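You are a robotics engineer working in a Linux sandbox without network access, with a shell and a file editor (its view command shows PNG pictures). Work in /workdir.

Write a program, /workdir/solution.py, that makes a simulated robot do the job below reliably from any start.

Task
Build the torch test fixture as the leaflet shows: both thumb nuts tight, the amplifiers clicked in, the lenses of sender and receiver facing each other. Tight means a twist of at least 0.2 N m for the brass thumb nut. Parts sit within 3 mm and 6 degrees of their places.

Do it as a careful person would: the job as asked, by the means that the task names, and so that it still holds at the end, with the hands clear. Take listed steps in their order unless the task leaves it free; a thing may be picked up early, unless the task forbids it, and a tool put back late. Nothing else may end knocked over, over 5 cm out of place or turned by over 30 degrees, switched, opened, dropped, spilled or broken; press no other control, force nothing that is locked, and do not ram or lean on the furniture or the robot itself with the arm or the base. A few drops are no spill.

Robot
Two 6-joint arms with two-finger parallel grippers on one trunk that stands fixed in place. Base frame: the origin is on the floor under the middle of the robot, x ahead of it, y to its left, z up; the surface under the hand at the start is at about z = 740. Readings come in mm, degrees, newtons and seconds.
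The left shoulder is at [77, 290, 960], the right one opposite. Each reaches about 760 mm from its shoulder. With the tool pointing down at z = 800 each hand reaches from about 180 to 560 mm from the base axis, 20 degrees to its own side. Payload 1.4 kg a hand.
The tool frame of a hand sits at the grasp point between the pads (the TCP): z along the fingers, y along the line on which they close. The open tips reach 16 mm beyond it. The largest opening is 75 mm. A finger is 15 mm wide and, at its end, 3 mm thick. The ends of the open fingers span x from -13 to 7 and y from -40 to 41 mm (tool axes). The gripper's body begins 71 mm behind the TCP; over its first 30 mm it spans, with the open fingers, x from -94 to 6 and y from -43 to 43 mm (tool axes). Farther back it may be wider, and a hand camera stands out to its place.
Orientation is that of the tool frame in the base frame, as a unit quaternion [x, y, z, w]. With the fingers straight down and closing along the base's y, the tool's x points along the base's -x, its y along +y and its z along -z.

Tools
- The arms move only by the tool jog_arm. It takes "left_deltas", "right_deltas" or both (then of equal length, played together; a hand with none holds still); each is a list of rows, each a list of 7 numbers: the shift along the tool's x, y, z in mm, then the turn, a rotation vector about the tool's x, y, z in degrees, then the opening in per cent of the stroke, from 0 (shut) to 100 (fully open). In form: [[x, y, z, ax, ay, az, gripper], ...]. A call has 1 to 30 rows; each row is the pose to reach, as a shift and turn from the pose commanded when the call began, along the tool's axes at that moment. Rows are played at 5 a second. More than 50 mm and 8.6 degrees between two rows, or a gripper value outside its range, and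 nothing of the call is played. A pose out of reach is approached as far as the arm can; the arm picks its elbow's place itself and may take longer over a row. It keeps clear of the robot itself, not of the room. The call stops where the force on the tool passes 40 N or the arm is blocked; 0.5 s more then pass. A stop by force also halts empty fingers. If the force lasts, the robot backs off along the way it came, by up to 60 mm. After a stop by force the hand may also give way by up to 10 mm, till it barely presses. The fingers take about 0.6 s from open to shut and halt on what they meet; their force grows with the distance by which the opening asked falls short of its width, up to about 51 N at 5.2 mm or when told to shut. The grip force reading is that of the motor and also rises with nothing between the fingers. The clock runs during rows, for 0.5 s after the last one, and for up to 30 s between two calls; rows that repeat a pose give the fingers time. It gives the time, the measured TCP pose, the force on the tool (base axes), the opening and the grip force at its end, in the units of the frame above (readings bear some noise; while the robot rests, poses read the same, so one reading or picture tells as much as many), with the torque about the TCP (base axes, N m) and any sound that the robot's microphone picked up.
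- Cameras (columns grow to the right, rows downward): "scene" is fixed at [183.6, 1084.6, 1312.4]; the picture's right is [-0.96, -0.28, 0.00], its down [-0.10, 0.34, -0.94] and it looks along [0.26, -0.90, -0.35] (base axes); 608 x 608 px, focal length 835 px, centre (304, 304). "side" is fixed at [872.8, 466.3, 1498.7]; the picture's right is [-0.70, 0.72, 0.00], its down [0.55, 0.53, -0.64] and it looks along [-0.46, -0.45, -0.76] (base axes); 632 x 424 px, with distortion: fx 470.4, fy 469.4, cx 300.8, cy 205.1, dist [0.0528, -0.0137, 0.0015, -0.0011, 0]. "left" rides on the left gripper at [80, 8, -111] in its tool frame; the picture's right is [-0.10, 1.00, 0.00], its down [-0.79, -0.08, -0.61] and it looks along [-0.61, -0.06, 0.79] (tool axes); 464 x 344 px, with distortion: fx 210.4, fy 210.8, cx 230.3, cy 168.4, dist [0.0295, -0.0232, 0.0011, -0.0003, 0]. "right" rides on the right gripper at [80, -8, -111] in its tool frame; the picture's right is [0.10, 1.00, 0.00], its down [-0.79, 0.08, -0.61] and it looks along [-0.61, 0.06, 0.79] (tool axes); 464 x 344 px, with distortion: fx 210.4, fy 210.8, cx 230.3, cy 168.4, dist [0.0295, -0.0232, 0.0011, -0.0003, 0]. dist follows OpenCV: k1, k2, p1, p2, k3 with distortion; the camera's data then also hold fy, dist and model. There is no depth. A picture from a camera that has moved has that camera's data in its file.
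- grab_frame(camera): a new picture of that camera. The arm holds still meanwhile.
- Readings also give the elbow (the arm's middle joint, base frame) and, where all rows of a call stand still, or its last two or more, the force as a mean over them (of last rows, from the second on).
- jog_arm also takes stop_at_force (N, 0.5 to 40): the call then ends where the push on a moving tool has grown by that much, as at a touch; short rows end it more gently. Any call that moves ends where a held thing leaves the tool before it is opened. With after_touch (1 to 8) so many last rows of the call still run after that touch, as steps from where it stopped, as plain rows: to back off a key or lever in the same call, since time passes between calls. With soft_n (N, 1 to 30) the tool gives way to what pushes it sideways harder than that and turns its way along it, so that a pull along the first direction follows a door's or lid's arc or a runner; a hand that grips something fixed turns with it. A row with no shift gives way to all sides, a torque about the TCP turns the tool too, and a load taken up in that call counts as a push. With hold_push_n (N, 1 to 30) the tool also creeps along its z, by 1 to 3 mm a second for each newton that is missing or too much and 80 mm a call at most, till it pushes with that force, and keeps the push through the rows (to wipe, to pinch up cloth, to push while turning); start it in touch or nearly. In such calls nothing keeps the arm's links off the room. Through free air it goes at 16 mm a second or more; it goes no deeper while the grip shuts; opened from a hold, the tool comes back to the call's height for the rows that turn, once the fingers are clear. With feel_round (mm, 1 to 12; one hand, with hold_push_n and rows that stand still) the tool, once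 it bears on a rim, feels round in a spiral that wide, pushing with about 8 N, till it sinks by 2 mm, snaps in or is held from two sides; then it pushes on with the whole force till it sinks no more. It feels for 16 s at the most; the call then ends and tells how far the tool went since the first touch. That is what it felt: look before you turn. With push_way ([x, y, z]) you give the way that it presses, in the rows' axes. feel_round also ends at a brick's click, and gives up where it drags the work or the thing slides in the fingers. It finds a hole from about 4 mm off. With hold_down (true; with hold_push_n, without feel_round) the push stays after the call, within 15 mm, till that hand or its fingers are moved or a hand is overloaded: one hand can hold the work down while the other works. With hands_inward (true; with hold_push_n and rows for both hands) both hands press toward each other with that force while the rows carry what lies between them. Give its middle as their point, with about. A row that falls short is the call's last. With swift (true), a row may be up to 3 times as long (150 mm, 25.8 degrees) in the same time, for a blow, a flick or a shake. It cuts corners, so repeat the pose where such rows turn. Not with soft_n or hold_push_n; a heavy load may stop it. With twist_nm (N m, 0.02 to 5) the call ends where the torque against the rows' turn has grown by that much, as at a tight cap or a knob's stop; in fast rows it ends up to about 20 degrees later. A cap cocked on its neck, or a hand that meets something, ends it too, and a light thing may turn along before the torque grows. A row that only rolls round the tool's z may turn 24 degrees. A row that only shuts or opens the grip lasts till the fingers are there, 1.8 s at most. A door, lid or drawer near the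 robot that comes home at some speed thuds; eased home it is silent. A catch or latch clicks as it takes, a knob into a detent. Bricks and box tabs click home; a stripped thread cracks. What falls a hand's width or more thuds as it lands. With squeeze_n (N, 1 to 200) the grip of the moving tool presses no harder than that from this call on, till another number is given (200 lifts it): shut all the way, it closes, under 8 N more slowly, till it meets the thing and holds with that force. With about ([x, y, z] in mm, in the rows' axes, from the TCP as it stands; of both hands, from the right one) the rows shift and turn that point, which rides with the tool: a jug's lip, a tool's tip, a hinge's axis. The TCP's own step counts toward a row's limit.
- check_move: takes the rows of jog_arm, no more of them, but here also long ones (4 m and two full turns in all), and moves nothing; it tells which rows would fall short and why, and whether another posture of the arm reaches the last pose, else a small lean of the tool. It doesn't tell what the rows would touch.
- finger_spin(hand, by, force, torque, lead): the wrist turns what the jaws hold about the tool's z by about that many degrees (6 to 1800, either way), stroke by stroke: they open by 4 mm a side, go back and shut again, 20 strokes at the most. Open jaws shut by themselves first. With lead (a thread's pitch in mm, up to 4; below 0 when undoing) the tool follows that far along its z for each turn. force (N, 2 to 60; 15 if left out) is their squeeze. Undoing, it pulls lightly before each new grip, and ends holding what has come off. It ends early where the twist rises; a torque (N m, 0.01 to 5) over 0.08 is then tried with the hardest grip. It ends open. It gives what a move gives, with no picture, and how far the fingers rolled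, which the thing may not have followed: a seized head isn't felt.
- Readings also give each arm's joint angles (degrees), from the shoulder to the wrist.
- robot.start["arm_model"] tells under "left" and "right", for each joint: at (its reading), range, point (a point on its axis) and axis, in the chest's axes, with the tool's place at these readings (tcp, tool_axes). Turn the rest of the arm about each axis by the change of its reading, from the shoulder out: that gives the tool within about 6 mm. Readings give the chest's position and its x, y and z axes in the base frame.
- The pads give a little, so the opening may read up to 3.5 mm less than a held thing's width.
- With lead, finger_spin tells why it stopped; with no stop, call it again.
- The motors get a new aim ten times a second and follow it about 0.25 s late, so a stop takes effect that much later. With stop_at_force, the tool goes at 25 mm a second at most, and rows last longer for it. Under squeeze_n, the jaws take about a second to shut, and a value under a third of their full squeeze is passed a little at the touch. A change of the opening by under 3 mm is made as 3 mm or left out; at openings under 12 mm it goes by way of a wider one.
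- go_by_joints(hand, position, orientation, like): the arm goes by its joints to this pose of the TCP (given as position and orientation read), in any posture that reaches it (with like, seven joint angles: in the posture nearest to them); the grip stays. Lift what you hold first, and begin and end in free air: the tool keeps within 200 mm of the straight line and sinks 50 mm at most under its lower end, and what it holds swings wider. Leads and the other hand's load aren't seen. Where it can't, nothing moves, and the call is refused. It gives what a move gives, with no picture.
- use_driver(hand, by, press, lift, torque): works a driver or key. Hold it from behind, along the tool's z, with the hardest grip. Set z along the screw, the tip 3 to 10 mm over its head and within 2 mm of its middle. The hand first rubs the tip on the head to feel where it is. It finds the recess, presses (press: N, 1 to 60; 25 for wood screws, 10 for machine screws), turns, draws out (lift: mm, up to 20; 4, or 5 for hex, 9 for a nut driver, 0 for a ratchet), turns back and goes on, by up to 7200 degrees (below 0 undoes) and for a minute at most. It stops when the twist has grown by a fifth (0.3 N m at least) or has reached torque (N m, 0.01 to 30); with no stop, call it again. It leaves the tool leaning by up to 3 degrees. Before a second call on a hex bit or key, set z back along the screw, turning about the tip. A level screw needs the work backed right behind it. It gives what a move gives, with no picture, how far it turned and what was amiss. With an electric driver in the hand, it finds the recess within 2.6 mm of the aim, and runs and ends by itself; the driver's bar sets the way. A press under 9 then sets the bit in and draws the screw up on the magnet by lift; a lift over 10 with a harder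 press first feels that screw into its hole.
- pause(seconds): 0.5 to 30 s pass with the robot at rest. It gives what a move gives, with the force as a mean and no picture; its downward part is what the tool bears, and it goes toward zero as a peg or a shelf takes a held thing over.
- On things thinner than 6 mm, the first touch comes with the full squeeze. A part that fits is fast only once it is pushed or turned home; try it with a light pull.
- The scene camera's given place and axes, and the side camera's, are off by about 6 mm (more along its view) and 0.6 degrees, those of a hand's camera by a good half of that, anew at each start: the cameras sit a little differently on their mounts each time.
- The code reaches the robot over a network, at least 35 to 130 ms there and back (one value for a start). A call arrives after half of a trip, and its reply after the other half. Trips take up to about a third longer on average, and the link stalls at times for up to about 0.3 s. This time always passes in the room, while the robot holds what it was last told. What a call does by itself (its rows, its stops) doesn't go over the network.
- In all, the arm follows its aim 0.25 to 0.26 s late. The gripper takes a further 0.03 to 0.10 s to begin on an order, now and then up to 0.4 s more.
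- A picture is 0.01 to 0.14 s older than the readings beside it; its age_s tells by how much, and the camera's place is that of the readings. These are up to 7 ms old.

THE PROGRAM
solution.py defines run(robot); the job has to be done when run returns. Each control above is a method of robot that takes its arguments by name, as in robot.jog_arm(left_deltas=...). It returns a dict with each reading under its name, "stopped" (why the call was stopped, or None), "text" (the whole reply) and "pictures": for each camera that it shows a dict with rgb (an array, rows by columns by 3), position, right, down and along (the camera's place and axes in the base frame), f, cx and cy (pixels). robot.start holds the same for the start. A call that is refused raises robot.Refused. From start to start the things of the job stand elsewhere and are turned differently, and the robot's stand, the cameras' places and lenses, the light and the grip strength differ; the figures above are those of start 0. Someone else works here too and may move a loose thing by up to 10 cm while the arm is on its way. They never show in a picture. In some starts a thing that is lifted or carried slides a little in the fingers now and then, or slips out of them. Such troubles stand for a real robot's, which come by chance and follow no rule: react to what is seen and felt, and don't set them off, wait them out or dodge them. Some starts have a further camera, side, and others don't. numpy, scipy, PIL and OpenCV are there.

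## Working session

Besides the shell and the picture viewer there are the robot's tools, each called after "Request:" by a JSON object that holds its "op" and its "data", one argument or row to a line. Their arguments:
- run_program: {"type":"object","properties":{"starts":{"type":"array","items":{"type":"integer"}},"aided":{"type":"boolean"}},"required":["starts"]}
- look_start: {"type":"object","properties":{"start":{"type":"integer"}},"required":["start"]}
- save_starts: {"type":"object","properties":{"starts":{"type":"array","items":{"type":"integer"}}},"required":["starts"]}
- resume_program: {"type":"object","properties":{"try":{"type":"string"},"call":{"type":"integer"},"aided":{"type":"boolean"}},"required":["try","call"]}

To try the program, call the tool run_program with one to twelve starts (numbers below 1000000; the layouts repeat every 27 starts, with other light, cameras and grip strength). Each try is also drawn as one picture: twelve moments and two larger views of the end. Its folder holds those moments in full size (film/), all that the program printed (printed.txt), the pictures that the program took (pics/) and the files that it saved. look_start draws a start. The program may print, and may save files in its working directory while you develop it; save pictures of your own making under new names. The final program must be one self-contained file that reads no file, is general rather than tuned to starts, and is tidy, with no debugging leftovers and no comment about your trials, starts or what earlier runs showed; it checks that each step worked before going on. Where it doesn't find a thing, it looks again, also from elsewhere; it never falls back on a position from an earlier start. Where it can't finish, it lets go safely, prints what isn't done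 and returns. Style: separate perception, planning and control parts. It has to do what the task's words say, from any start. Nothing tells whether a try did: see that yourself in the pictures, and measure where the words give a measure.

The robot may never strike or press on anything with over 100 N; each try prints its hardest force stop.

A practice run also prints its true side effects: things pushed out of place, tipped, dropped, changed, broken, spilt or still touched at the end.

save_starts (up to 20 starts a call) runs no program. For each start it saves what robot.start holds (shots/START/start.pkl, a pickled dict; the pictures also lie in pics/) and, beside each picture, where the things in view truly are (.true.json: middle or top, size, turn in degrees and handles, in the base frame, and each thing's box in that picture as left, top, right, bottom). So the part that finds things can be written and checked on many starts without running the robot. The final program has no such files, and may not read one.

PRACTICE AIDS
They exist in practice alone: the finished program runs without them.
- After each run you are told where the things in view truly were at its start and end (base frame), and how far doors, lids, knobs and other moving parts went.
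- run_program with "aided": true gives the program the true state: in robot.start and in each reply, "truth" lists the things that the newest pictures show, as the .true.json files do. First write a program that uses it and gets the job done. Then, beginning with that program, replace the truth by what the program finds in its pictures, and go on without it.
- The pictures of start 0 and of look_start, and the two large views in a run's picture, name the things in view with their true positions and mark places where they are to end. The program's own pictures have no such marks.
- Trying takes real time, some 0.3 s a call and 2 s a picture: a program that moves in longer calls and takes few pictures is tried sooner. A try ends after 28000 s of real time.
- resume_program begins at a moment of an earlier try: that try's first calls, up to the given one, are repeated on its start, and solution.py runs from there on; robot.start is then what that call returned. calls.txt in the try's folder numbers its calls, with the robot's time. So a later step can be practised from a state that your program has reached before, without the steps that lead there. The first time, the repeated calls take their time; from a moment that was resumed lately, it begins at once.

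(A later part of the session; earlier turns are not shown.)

```bash
cd /workdir && wc -l src/*.py && cat src/0_head.py src/a_geometry.py src/b_things.py
```

```text
    11 src/0_head.py
   243 src/a_geometry.py
   169 src/b_things.py
   211 src/c_arm.py
   294 src/d_vision.py
   257 src/e_find.py
   223 src/f_eyes.py
   282 src/g_plan.py
   199 src/h_control.py
   164 src/i_workplace.py
   278 src/j_skills.py
   104 src/k_job.py
  2435 total
"""Builds the torch test fixture with two arms."""
import collections
import copy
import functools
import itertools
from dataclasses import dataclass, field, replace

import cv2
import numpy as np
from scipy.spatial.transform import Rotation

# ----------------------------------------------------------------------------
# Geometry: poses, solids and rays (mm and degrees)
# ----------------------------------------------------------------------------
EX, EY, EZ = np.eye(3)


def unit(v):
    v = np.asarray(v, float)
    return v / np.maximum(np.linalg.norm(v, axis=-1, keepdims=True), 1e-12)


def turn(vector):
    """Rotation matrices of rotation vectors."""
    return Rotation.from_rotvec(np.array(vector, float), degrees=True).as_matrix()


def turn_vector(rotation):
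    return Rotation.from_matrix(rotation).as_rotvec(degrees=True)


def about(axis, angle):
    """Rotation matrices about a coordinate axis (0, 1 or 2)."""
    angle = np.radians(angle)
    i, j = (axis + 1) % 3, (axis + 2) % 3
    r = np.zeros(np.shape(angle) + (3, 3))
    r[..., axis, axis] = 1
    r[..., i, i] = r[..., j, j] = np.cos(angle)
    r[..., j, i] = np.sin(angle)
    r[..., i, j] = -np.sin(angle)
    return r


def pose(position=(0, 0, 0), rotation=np.eye(3)):
    position, rotation = np.asarray(position, float), np.asarray(rotation, float)
    t = np.zeros(np.broadcast_shapes(position.shape[:-1], rotation.shape[:-2]) + (4, 4))
    t[..., :3, :3], t[..., :3, 3], t[..., 3, 3] = rotation, position, 1
    return t


def inverse(t):
    back = np.swapaxes(t[..., :3, :3], -1, -2)
    return pose(-(back @ t[..., :3, 3:])[..., 0], back)


def apply(t, points):
    return np.asarray(points, float) @ np.swapaxes(t[..., :3, :3], -1, -2) + (
        t[:3, 3] if t.ndim == 2 else t[..., None, :3, 3])


def shifted(t, shift):
    out = np.array(t)
    out[..., :3, 3] += shift
    return out


def nudged(t, twist):
    """A pose shifted by twist[:3] and turned about its own origin by twist[3:], in outer axes."""
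    twist = np.asarray(twist, float)
    return pose(t[..., :3, 3] + twist[..., :3], turn(twist[..., 3:]) @ t[..., :3, :3])


def twist_between(a, b):
    rotation = b[..., :3, :3] @ np.swapaxes(a[..., :3, :3], -1, -2)
    return np.concatenate([b[..., :3, 3] - a[..., :3, 3], turn_vector(rotation)], -1)


def carry_over(offset):
    """Takes a twist about one point to the same twist about a point that lies offset from it."""
    matrix = np.eye(6)
    matrix[:3, 3:] = np.radians(np.cross(np.eye(3), offset)).T
    return matrix


def doubt_of(shift, rotation, axes=np.eye(3)):
    """The covariance of a twist, from its deviations along and about the given axes."""
    both = np.kron(np.eye(2), axes) * np.r_[np.ones(3) * shift, np.ones(3) * rotation]
    return both @ both.T


def angle_between(a, b):
    return np.degrees(np.arccos(np.clip(np.sum(unit(a) * unit(b), -1), -1, 1)))


def swing(a, b):
    """The smallest rotation that takes direction a to direction b."""
    axis = np.cross(a, b)
    if np.linalg.norm(axis) < 1e-9:
        axis = np.cross(a, EX if abs(a[0]) < 0.9 else EY)
    return turn(unit(axis) * angle_between(a, b))


class Shape:
    """A union of boxes and cylinders, each of one material."""

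    FIELDS = ("round", "axes", "centre", "half", "material")

    def __init__(self, *arrays):
        self.round, self.axes, self.centre, self.half, self.material = arrays

    def __len__(self):
        return len(self.round)

    def __add__(self, other):
        return Shape(*(np.concatenate([getattr(self, f), getattr(other, f)]) for f in self.FIELDS))

    def __getitem__(self, which):
        return Shape(*(getattr(self, f)[which] for f in self.FIELDS))

    def at(self, t):
        return Shape(self.round, t[:3, :3] @ self.axes, apply(t, self.centre), self.half, self.material)

    def grown(self, margin):
        return Shape(self.round, self.axes, self.centre, self.half + margin, self.material)

    def cast(self, origin, rays):
        """Distance to, and index of, the first solid on each unit ray (inf and -1 for none)."""
        offset = self.centre - origin
        miss = np.sum(offset ** 2, 1) - (rays @ offset.T) ** 2
        ray, solid = np.nonzero(miss < np.sum(self.half ** 2, 1))
        o = -np.einsum("mi,mij->mj", offset, self.axes)[solid]
        d = np.einsum("ni,nij->nj", rays[ray], self.axes[solid])
        d[np.abs(d) < 1e-9] = 1e-9
        half = self.half[solid]
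        near, far = (-np.sign(d) * half - o) / d, (np.sign(d) * half - o) / d
        a = d[:, 0] ** 2 + d[:, 1] ** 2
        b = (o[:, 0] * d[:, 0] + o[:, 1] * d[:, 1]) / a
        square = b ** 2 - (o[:, 0] ** 2 + o[:, 1] ** 2 - half[:, 0] ** 2) / a
        root, curved = np.sqrt(np.abs(square)), self.round[solid]
        enter = np.where(curved, np.maximum(-b - root, near[:, 2]), near.max(1))
        leave = np.where(curved, np.minimum(-b + root, far[:, 2]), far.min(1))
        hits = np.flatnonzero((enter < leave) & (enter > 0) & (~curved | (square > 0)))
        hits = hits[np.argsort(-enter[hits])]
        depth, index = np.full(len(rays), np.inf), np.full(len(rays), -1)
        depth[ray[hits]], index[ray[hits]] = enter[hits], solid[hits]
        return depth, index

    def distance(self, points, limit=60.0):
        """Signed distance from each point to the shape, up to a limit."""
        flat = np.ascontiguousarray(points.reshape(-1, 3).T, np.float32)
        best = np.full(flat.shape[1], limit, np.float32)
        reach = np.einsum("nij,nj->ni", np.abs(self.axes), self.half) + limit
        low, high = np.float32(self.centre - reach), np.float32(self.centre + reach)
        for i in np.flatnonzero(np.all((low < flat.max(1, initial=-1e9)) & (high > flat.min(1, initial=1e9)), 1)):
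            near = np.flatnonzero(np.all((flat > low[i, :, None]) & (flat < high[i, :, None]), 0))
            out = np.abs(self.axes[i].T @ (flat[:, near] - self.centre[i, :, None]))
            if self.round[i]:
                out[0], out[1] = np.sqrt(out[0] ** 2 + out[1] ** 2), -1e3
            out -= self.half[i, :, None]
            gap = np.sqrt(np.sum(np.maximum(out, 0) ** 2, 0)) + np.minimum(out.max(0), 0)
            best[near] = np.minimum(best[near], gap)
        return best.reshape(points.shape[:-1])

    def lowest(self):
        upward = np.abs(self.axes[:, 2]) * self.half
        drop = np.where(self.round, np.hypot(upward[:, 0], upward[:, 1]) + upward[:, 2], upward.sum(1))
        return np.min(self.centre[:, 2] - drop)

    def skin(self, rings=3):
        """Points on rings round each solid."""
        angle = np.radians(np.arange(0, 360, 45))
        circle = np.c_[np.cos(angle), np.sin(angle)]
        points = []
        for curved, axes, centre, half in zip(self.round, self.axes, self.centre, self.half):
            grid = np.array(list(itertools.product(*(np.linspace(-1, 1, 3 + int(h / 16) // 2 * 2) for h in half[:2]))))
            ring = circle if curved else grid[np.abs(grid).max(1) == 1]
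            local = [np.c_[ring, np.full(len(ring), z)] for z in np.linspace(-1, 1, rings)]
            points.append(np.concatenate(local) * half @ axes.T + centre)
        return np.concatenate(points)

    def outline(self, eye, spacing, creases=False):
        """Points, tangents and solid indices along all that could be an edge when seen from eye.

        The spacing is an angle in radians; creases are the edges between two faces that both show."""
        points, tangents, owners = [], [], []
        for i, (curved, axes, centre, half) in enumerate(zip(self.round, self.axes, self.centre, self.half)):
            local_eye = (eye - centre) @ axes
            step = spacing * max(np.linalg.norm(local_eye), 100.0)
            p, t = (rim_lines if curved else box_lines)(half, local_eye, step, np.logical_or if creases else np.logical_xor)
            points.append(p @ axes.T + centre)
            tangents.append(t @ axes.T)
            owners.append(np.full(len(p), i))
        return np.concatenate(points), np.concatenate(tangents), np.concatenate(owners)


def spread(half_length, step):
    count = int(2 * half_length / step + 0.4)
    return (np.arange(count) - (count - 1) / 2) * (2 * half_length / (count + 0.6))


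def box_lines(half, eye, step, is_edge):
    points, tangents = [np.zeros((0, 3))], [np.zeros((0, 3))]
    for axis in range(3):
        i, j = (axis + 1) % 3, (axis + 2) % 3
        along = spread(half[axis], step)
        for a, b in ((1, 1), (1, -1), (-1, 1), (-1, -1)):
            if is_edge(a * eye[i] > half[i], b * eye[j] > half[j]):
                p = np.empty((len(along), 3))
                p[:, axis], p[:, i], p[:, j] = along, a * half[i], b * half[j]
                points.append(p)
                tangents.append(np.tile(np.eye(3)[axis], (len(p), 1)))
    return np.concatenate(points), np.concatenate(tangents)


def rim_lines(half, eye, step, is_edge):
    radius, height = half[0], half[2]
    angle = np.linspace(0, 2 * np.pi, max(int(2 * np.pi * radius / step), 6), endpoint=False)
    out = np.c_[np.cos(angle), np.sin(angle), 0 * angle]
    facing = out @ eye > radius
    points, tangents = [], []
    for end in (1, -1):
        rim = out[is_edge(facing, end * eye[2] > height)]
        points.append(rim * radius + EZ * end * height)
        tangents.append(np.c_[-rim[:, 1], rim[:, 0], rim[:, 2]])
    away = np.hypot(eye[0], eye[1])
    for side in (1, -1) if away > radius * 1.05 else ():
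        a = np.arctan2(eye[1], eye[0]) + side * np.arccos(radius / away)
        along = spread(height, step)
        points.append(np.outer(along, EZ) + [radius * np.cos(a), radius * np.sin(a), 0])
        tangents.append(np.tile(EZ, (len(along), 1)))
    return np.concatenate(points), np.concatenate(tangents)


def solid(curved, centre, half, material, axes=np.eye(3)):
    return Shape(np.array([curved]), np.array([axes], float), np.array([centre], float),
                 np.array([half], float), np.array([MATERIAL[material]]))


def box(x, y, length, width, low, high, material):
    return solid(False, (x, y, (low + high) / 2), (length / 2, width / 2, (high - low) / 2), material)


def cylinder(x, y, diameter, low, high, material):
    return solid(True, (x, y, (low + high) / 2), (diameter / 2, diameter / 2, (high - low) / 2), material)


def frame(x, y, length, width, wall, low, high, material):
    """Four walls round an opening of the given length and width."""
    return union([box(x + s * (length + wall) / 2, y, wall, width + 2 * wall, low, high, material) for s in (1, -1)]
                 + [box(x, y + s * (width + wall) / 2, length + 2 * wall, wall, low, high, material) for s in (1, -1)])


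def union(shapes):
    return functools.reduce(Shape.__add__, shapes)
# ----------------------------------------------------------------------------
# The things of the job, in the fixture's frame: origin under the middle of the base, x away from the robot
# ----------------------------------------------------------------------------
COLOURS = dict(room=(0, 0, 0), table=(190, 190, 165), mat=(105, 105, 110), cradle=(105, 105, 110),
               base=(155, 160, 160), black=(45, 45, 45), plate=(60, 60, 60), hole=(20, 20, 20), steel=(170, 170, 170),
               red=(180, 55, 45), brass=(150, 115, 30), orange=(215, 115, 45), green=(60, 135, 70),
               yellow=(200, 200, 85), blue=(45, 70, 125), white=(215, 215, 210), glass=(165, 170, 180),
               bore=(100, 100, 100), paper=(215, 215, 205), cloth=(0, 0, 0))
MATERIAL = {name: i for i, name in enumerate(COLOURS)}
VIVID = ("red", "brass", "orange", "green", "yellow", "blue")


def expected_step(inner, outer):
    """The colour step at an edge between two materials: weights for a signed step, or one for a step of any sign."""
    step = np.subtract(COLOURS[inner], COLOURS[outer], dtype=float)
    if inner == outer or {inner, outer} & {"cloth"}:
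        return np.zeros(4)
    if inner == "bore":
        return np.array([-0.58, -0.58, -0.58, 0])
    if inner in VIVID or outer in VIVID:
        return np.r_[unit(step - step.mean()) * 1.2, 0]
    if inner == "glass":
        return np.r_[[-1.2, -0.6, 1.8] if outer == "table" else [0.5, 0.5, 0.5], 0]
    if {inner, outer} & {"steel", "white"}:
        return np.array([0, 0, 0, 0.58])
    return np.r_[unit(step) * 0.58 * (np.linalg.norm(step) > 20 and outer != "room"), 0]


CONTRAST = np.array([[expected_step(inner, outer) for outer in COLOURS] for inner in COLOURS])
TABLE_TOP, MAT_TOP, BASE_TOP = 740.0, 748.0, 762.0
SOCKETS = ((-32.8, -100.3), (33.3, -100.3))
SLOTS = ((-41.8, 15.0), (-41.8, 85.0))
SHORT_STUDS, LONG_STUDS = ((-1.0, -35.0), (33.0, 115.0)), ((-1.0, 115.0), (33.0, -35.0))
SOCKET_TOP, SLOT_TOP, SHORT_STUD_TOP, LONG_STUD_TOP = 776.1, 768.0, 793.0, 805.0
TABLE = box(150, 105, 800, 1590, 700, TABLE_TOP, "table")
WALL = box(0, -740, 1600, 100, 700, 1600, "room")
CLOTHS = union([box(215, 465, 290, 240, TABLE_TOP, 786, "cloth"), box(-70, 465, 220, 250, TABLE_TOP, 785, "cloth"),
                box(-80, 480, 170, 230, TABLE_TOP, 815, "cloth"), box(-15, -475, 110, 250, TABLE_TOP, 775, "cloth"),
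                box(-15, -505, 350, 210, TABLE_TOP, 815, "cloth")])
ROBOT_STAND = union([box(65, 0, 200, 870, 792, 853, "room"), cylinder(0, 0, 90, 853, 1600, "room")]
                    + [cylinder(60, y, 116, 853, 1030, "room") for y in (-300, 300)])  # in the base frame
LEAFLET_WIDTH, LEAFLET_HEIGHT, LEAFLET_LEAN = 420.0, 300.0, 31.0
MAT = box(-60, 0, 279.8, 579.8, TABLE_TOP, MAT_TOP, "mat")
CRADLES = union([box(39, y, 25, 25, MAT_TOP, 755, "cradle") for y in (-253, -199)]
                + [box(-150, y, 74, 10, MAT_TOP, 760, "cradle") for y in (-55, 55)])
BASE = union(
    [box(0, 0, 111.9, 269.9, MAT_TOP, BASE_TOP - 0.1, "cradle"), box(0, 0, 112, 270, BASE_TOP - 0.1, BASE_TOP, "base")]
    + [frame(x, y, 19, 19, 4, BASE_TOP, SOCKET_TOP, "black") for x, y in SOCKETS]
    + [frame(x, y, 15, 41, 3, BASE_TOP, SLOT_TOP, "black") for x, y in SLOTS])
STUDS = union([cylinder(x, y, 6, BASE_TOP, SHORT_STUD_TOP, "steel") for x, y in SHORT_STUDS]
              + [cylinder(x, y, 6, BASE_TOP, LONG_STUD_TOP, "steel") for x, y in LONG_STUDS])
PLATE_ON_CRADLES = pose((-150, 0, 764))

PAD_CENTRE = np.array([-1.0, 0.0, 7.0])
PAD_DEPTHS, LAST_RESORT = {2.0: 0.0, 7.0: 0.04, 10.0: 0.12, 12.5: 0.3}, 1.0


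def pinches(axes, width, centres, penalty=0.0, angles=range(0, 360, 5), depths=PAD_DEPTHS):
    """Rows of (tool pose, width, penalty) for closing along an axis of a part, with the fingers from all sides."""
    rows = []
    for axis, (centre, off_centre), angle, depth in itertools.product(axes, centres.items(), angles, depths):
        down = -EZ if abs(axis[2]) < 0.5 else EX
        rotation = np.c_[np.cross(axis, down), axis, down] @ about(1, angle)
        rows.append((pose(centre - rotation @ (-1, 0, depth), rotation), width, penalty + off_centre + depths[depth]))
    return rows


def heights(*levels):
    """Points on a part's axis to pinch at, the first being the best."""
    return {(0, 0, z): 0.06 * i for i, z in enumerate(levels)}


def turns(count, end_for_end=False):
    """The poses that leave a part looking the same."""
    spun = pose(rotation=about(2, np.arange(count) * 360 / count))
    return np.concatenate([spun, spun @ pose(rotation=about(1, 180))]) if end_for_end else spun


class Kind:
    """A sort of part, about its middle and with z up as built in.

    Symmetries are the turns that change nothing, look-alikes those that change little, downs the ways it can rest."""

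    def __init__(self, name, colour, weight, shape, symmetries, look_alikes, downs, grasps):
        self.name, self.colour, self.weight, self.shape = name, colour, weight, shape
        self.symmetries, self.is_round = symmetries, len(symmetries) >= 24
        self.look_alikes = look_alikes[np.trace(look_alikes, axis1=1, axis2=2) < 3.9]
        self.rests = [swing(np.array(down, float), -EZ) for down in downs]
        self.grasps, self.widths, self.penalties = map(np.array, zip(*grasps))
        self.bottom, self.skin = shape.lowest(), shape.skin()
        self.radius = np.linalg.norm(self.skin, axis=1).max()
        self.patch = shape.centre[shape.material == MATERIAL[colour]][0]

    def offset(self, a, b):
        """The shift from one pose to another, and the turn in degrees that symmetry leaves between them."""
        if self.is_round:
            angle = angle_between(a[:3, 2], (b @ self.symmetries)[:, :3, 2])
        else:
            angle = np.linalg.norm(twist_between(a, b @ self.symmetries)[:, 3:], axis=1)
        return b[:3, 3] - a[:3, 3], angle.min()


def sensor(name, colour):
    lens = solid(True, (15.3, 0, 6.3), (5, 5, 3), "black", about(1, 90))
    return Kind(name, colour, 0.15, box(0, 0, 24.6, 24.6, -13, 13, colour) + lens + box(0, 0, 19, 19, -13.02, -12, "bore"),
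                turns(1), pose(rotation=Rotation.create_group("O").as_matrix()), (-EZ, EZ, -EX, EY, -EY),
                pinches((EY, -EY), 24.6, heights(2)) + pinches((EZ, -EZ), 26, heights(0), 0.2)
                + pinches((EX, -EX), 30.6, {(3, 0, 6): 0}, 0.4))


def end_to_end(length):
    """Pinches along a round or square part's axis, which serve to fetch it out of a tight corner."""
    return pinches((EZ, -EZ), length, heights(0), LAST_RESORT, range(0, 90, 5))


BUFFER = Kind("buffer", "red", 0.05, cylinder(0, 0, 16, -10, 10, "red") + cylinder(0, 0, 7, -10.02, 10.02, "hole"),
              turns(24, True), turns(1), (-EZ, EX), pinches([EY], 16, heights(2, 5, -1)) + end_to_end(20))
PLATE = Kind("nest plate", "plate", 1.3, union(
    [box(0, 0, 56, 176, -4, 4, "plate"), cylinder(0, 28, 34.6, 3, 4.02, "hole"), cylinder(0, -28, 28.6, 3, 4.02, "hole")]
    + [cylinder(x, y, 7.1, 3, 4.02, "hole") for x in (-17, 17) for y in (-75, 75)]), turns(1), turns(2), [-EZ],
    pinches((EX, -EX), 56, {(0, y, 0): abs(y) / 100 for y in (0, 15, -15, 30, -30)}, 0, range(-45, 46, 5),
            {4.0: 0, 8.0: 0.05})
    + pinches((EY, -EY), 24.4, {(0, -1.5, 0): 0}, LAST_RESORT, range(-40, 41, 5), {9.0: 0}))
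NUT = Kind("brass thumb nut", "brass", 0.55, cylinder(0, 0, 26, -3, 9, "brass") + cylinder(0, 0, 16, -9, -3, "brass")
           + cylinder(0, 0, 6, -9.02, 9.02, "hole"), turns(24), turns(1, True), (-EZ, EZ, EX),
           pinches([EY], 26, heights(3.5)) + end_to_end(18))
AMPLIFIER = Kind("fibre amplifier", "yellow", 0.2, box(0, 0, 14, 40, -13.5, 13.5, "yellow"), turns(2), turns(1, True),
                 (-EZ, EZ, EX), pinches([EY], 40, heights(4, 0)) + pinches([EX], 14, heights(5), 0.1)
                 + pinches((EZ, -EZ), 27, heights(0), LAST_RESORT))
NEST = Kind("head nest", "blue", 0.3, cylinder(0, 0, 50, -3, 14, "blue") + cylinder(0, 0, 27.5, -14, -3, "blue"),
            turns(24), turns(1, True), (-EZ, EZ, EX), pinches([EY], 50, heights(6)))
HOLDER = Kind("barrel holder", "white", 0.5, cylinder(0, 0, 42, -24, 36, "white")
              + cylinder(0, 0, 33.4, -36, -24, "white") + cylinder(0, 0, 34, -19, 36.02, "bore"),
              turns(24), turns(1, True), (-EZ, EZ, EX), pinches([EY], 42, heights(8, 22, -6)))
GAUGE = Kind("setting gauge", "green", 1.8, cylinder(0, 0, 32.8, -46, 24, "steel") + cylinder(0, 0, 22.4, 24, 46, "green"),
             turns(24), turns(1), (-EZ, EX),
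             pinches([EY], 22.4, heights(37), 0.1, range(-65, 66, 5), {7.0: 0, 10.0: 0.1})
             + pinches([EY], 32.8, heights(-5, 12)))
POST = Kind("acrylic post", "glass", 0.25, box(0, 0, 17.8, 17.8, -33, 33, "glass"), turns(4, True), turns(1), (-EZ, EX),
            pinches([EY], 17.8, heights(10, 22, 0)) + end_to_end(66))
SENDER, RECEIVER = sensor("beam sender", "orange"), sensor("beam receiver", "green")
STOCK = {PLATE: 1, NEST: 1, SENDER: 1, AMPLIFIER: 2, NUT: 2, BUFFER: 4, GAUGE: 1, RECEIVER: 1, HOLDER: 1, POST: 2}


@dataclass(eq=False)
class Seat:
    """A place of the leaflet: travel is the way from first touch to home, host the seat of the part it rests in."""
    kind: Kind
    centre: tuple
    travel: float
    host: object = None
    yaw: float = 0.0
    steepest: float = 60.0

    @property
    def pose(self):
        return pose(self.centre, about(2, self.yaw))


def leaflet_steps():
    buffers = [Seat(BUFFER, (x, y, 772), top - BASE_TOP) for top, studs in
               ((SHORT_STUD_TOP, SHORT_STUDS), (LONG_STUD_TOP, LONG_STUDS)) for x, y in studs]
    plate = Seat(PLATE, (16, 40, 786), 23)
    holder = Seat(HOLDER, (16, 68, 814), 12, plate)
    posts = [Seat(POST, (x, y, 795), 14) for x, y in SOCKETS]
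    return (buffers + [plate] + [Seat(NUT, (x, y, 799), 15) for x, y in LONG_STUDS]
            + [Seat(AMPLIFIER, (x, y, 775.5), 6, steepest=38) for x, y in SLOTS]
            + [Seat(NEST, (16, 12, 792.5), 11.5, plate), holder, Seat(GAUGE, (16, 68, 841), 55, holder)] + posts[::-1]
            + [Seat(RECEIVER, (*SOCKETS[1], 828), 13, posts[1], 180), Seat(SENDER, (*SOCKETS[0], 828), 13, posts[0])])
```

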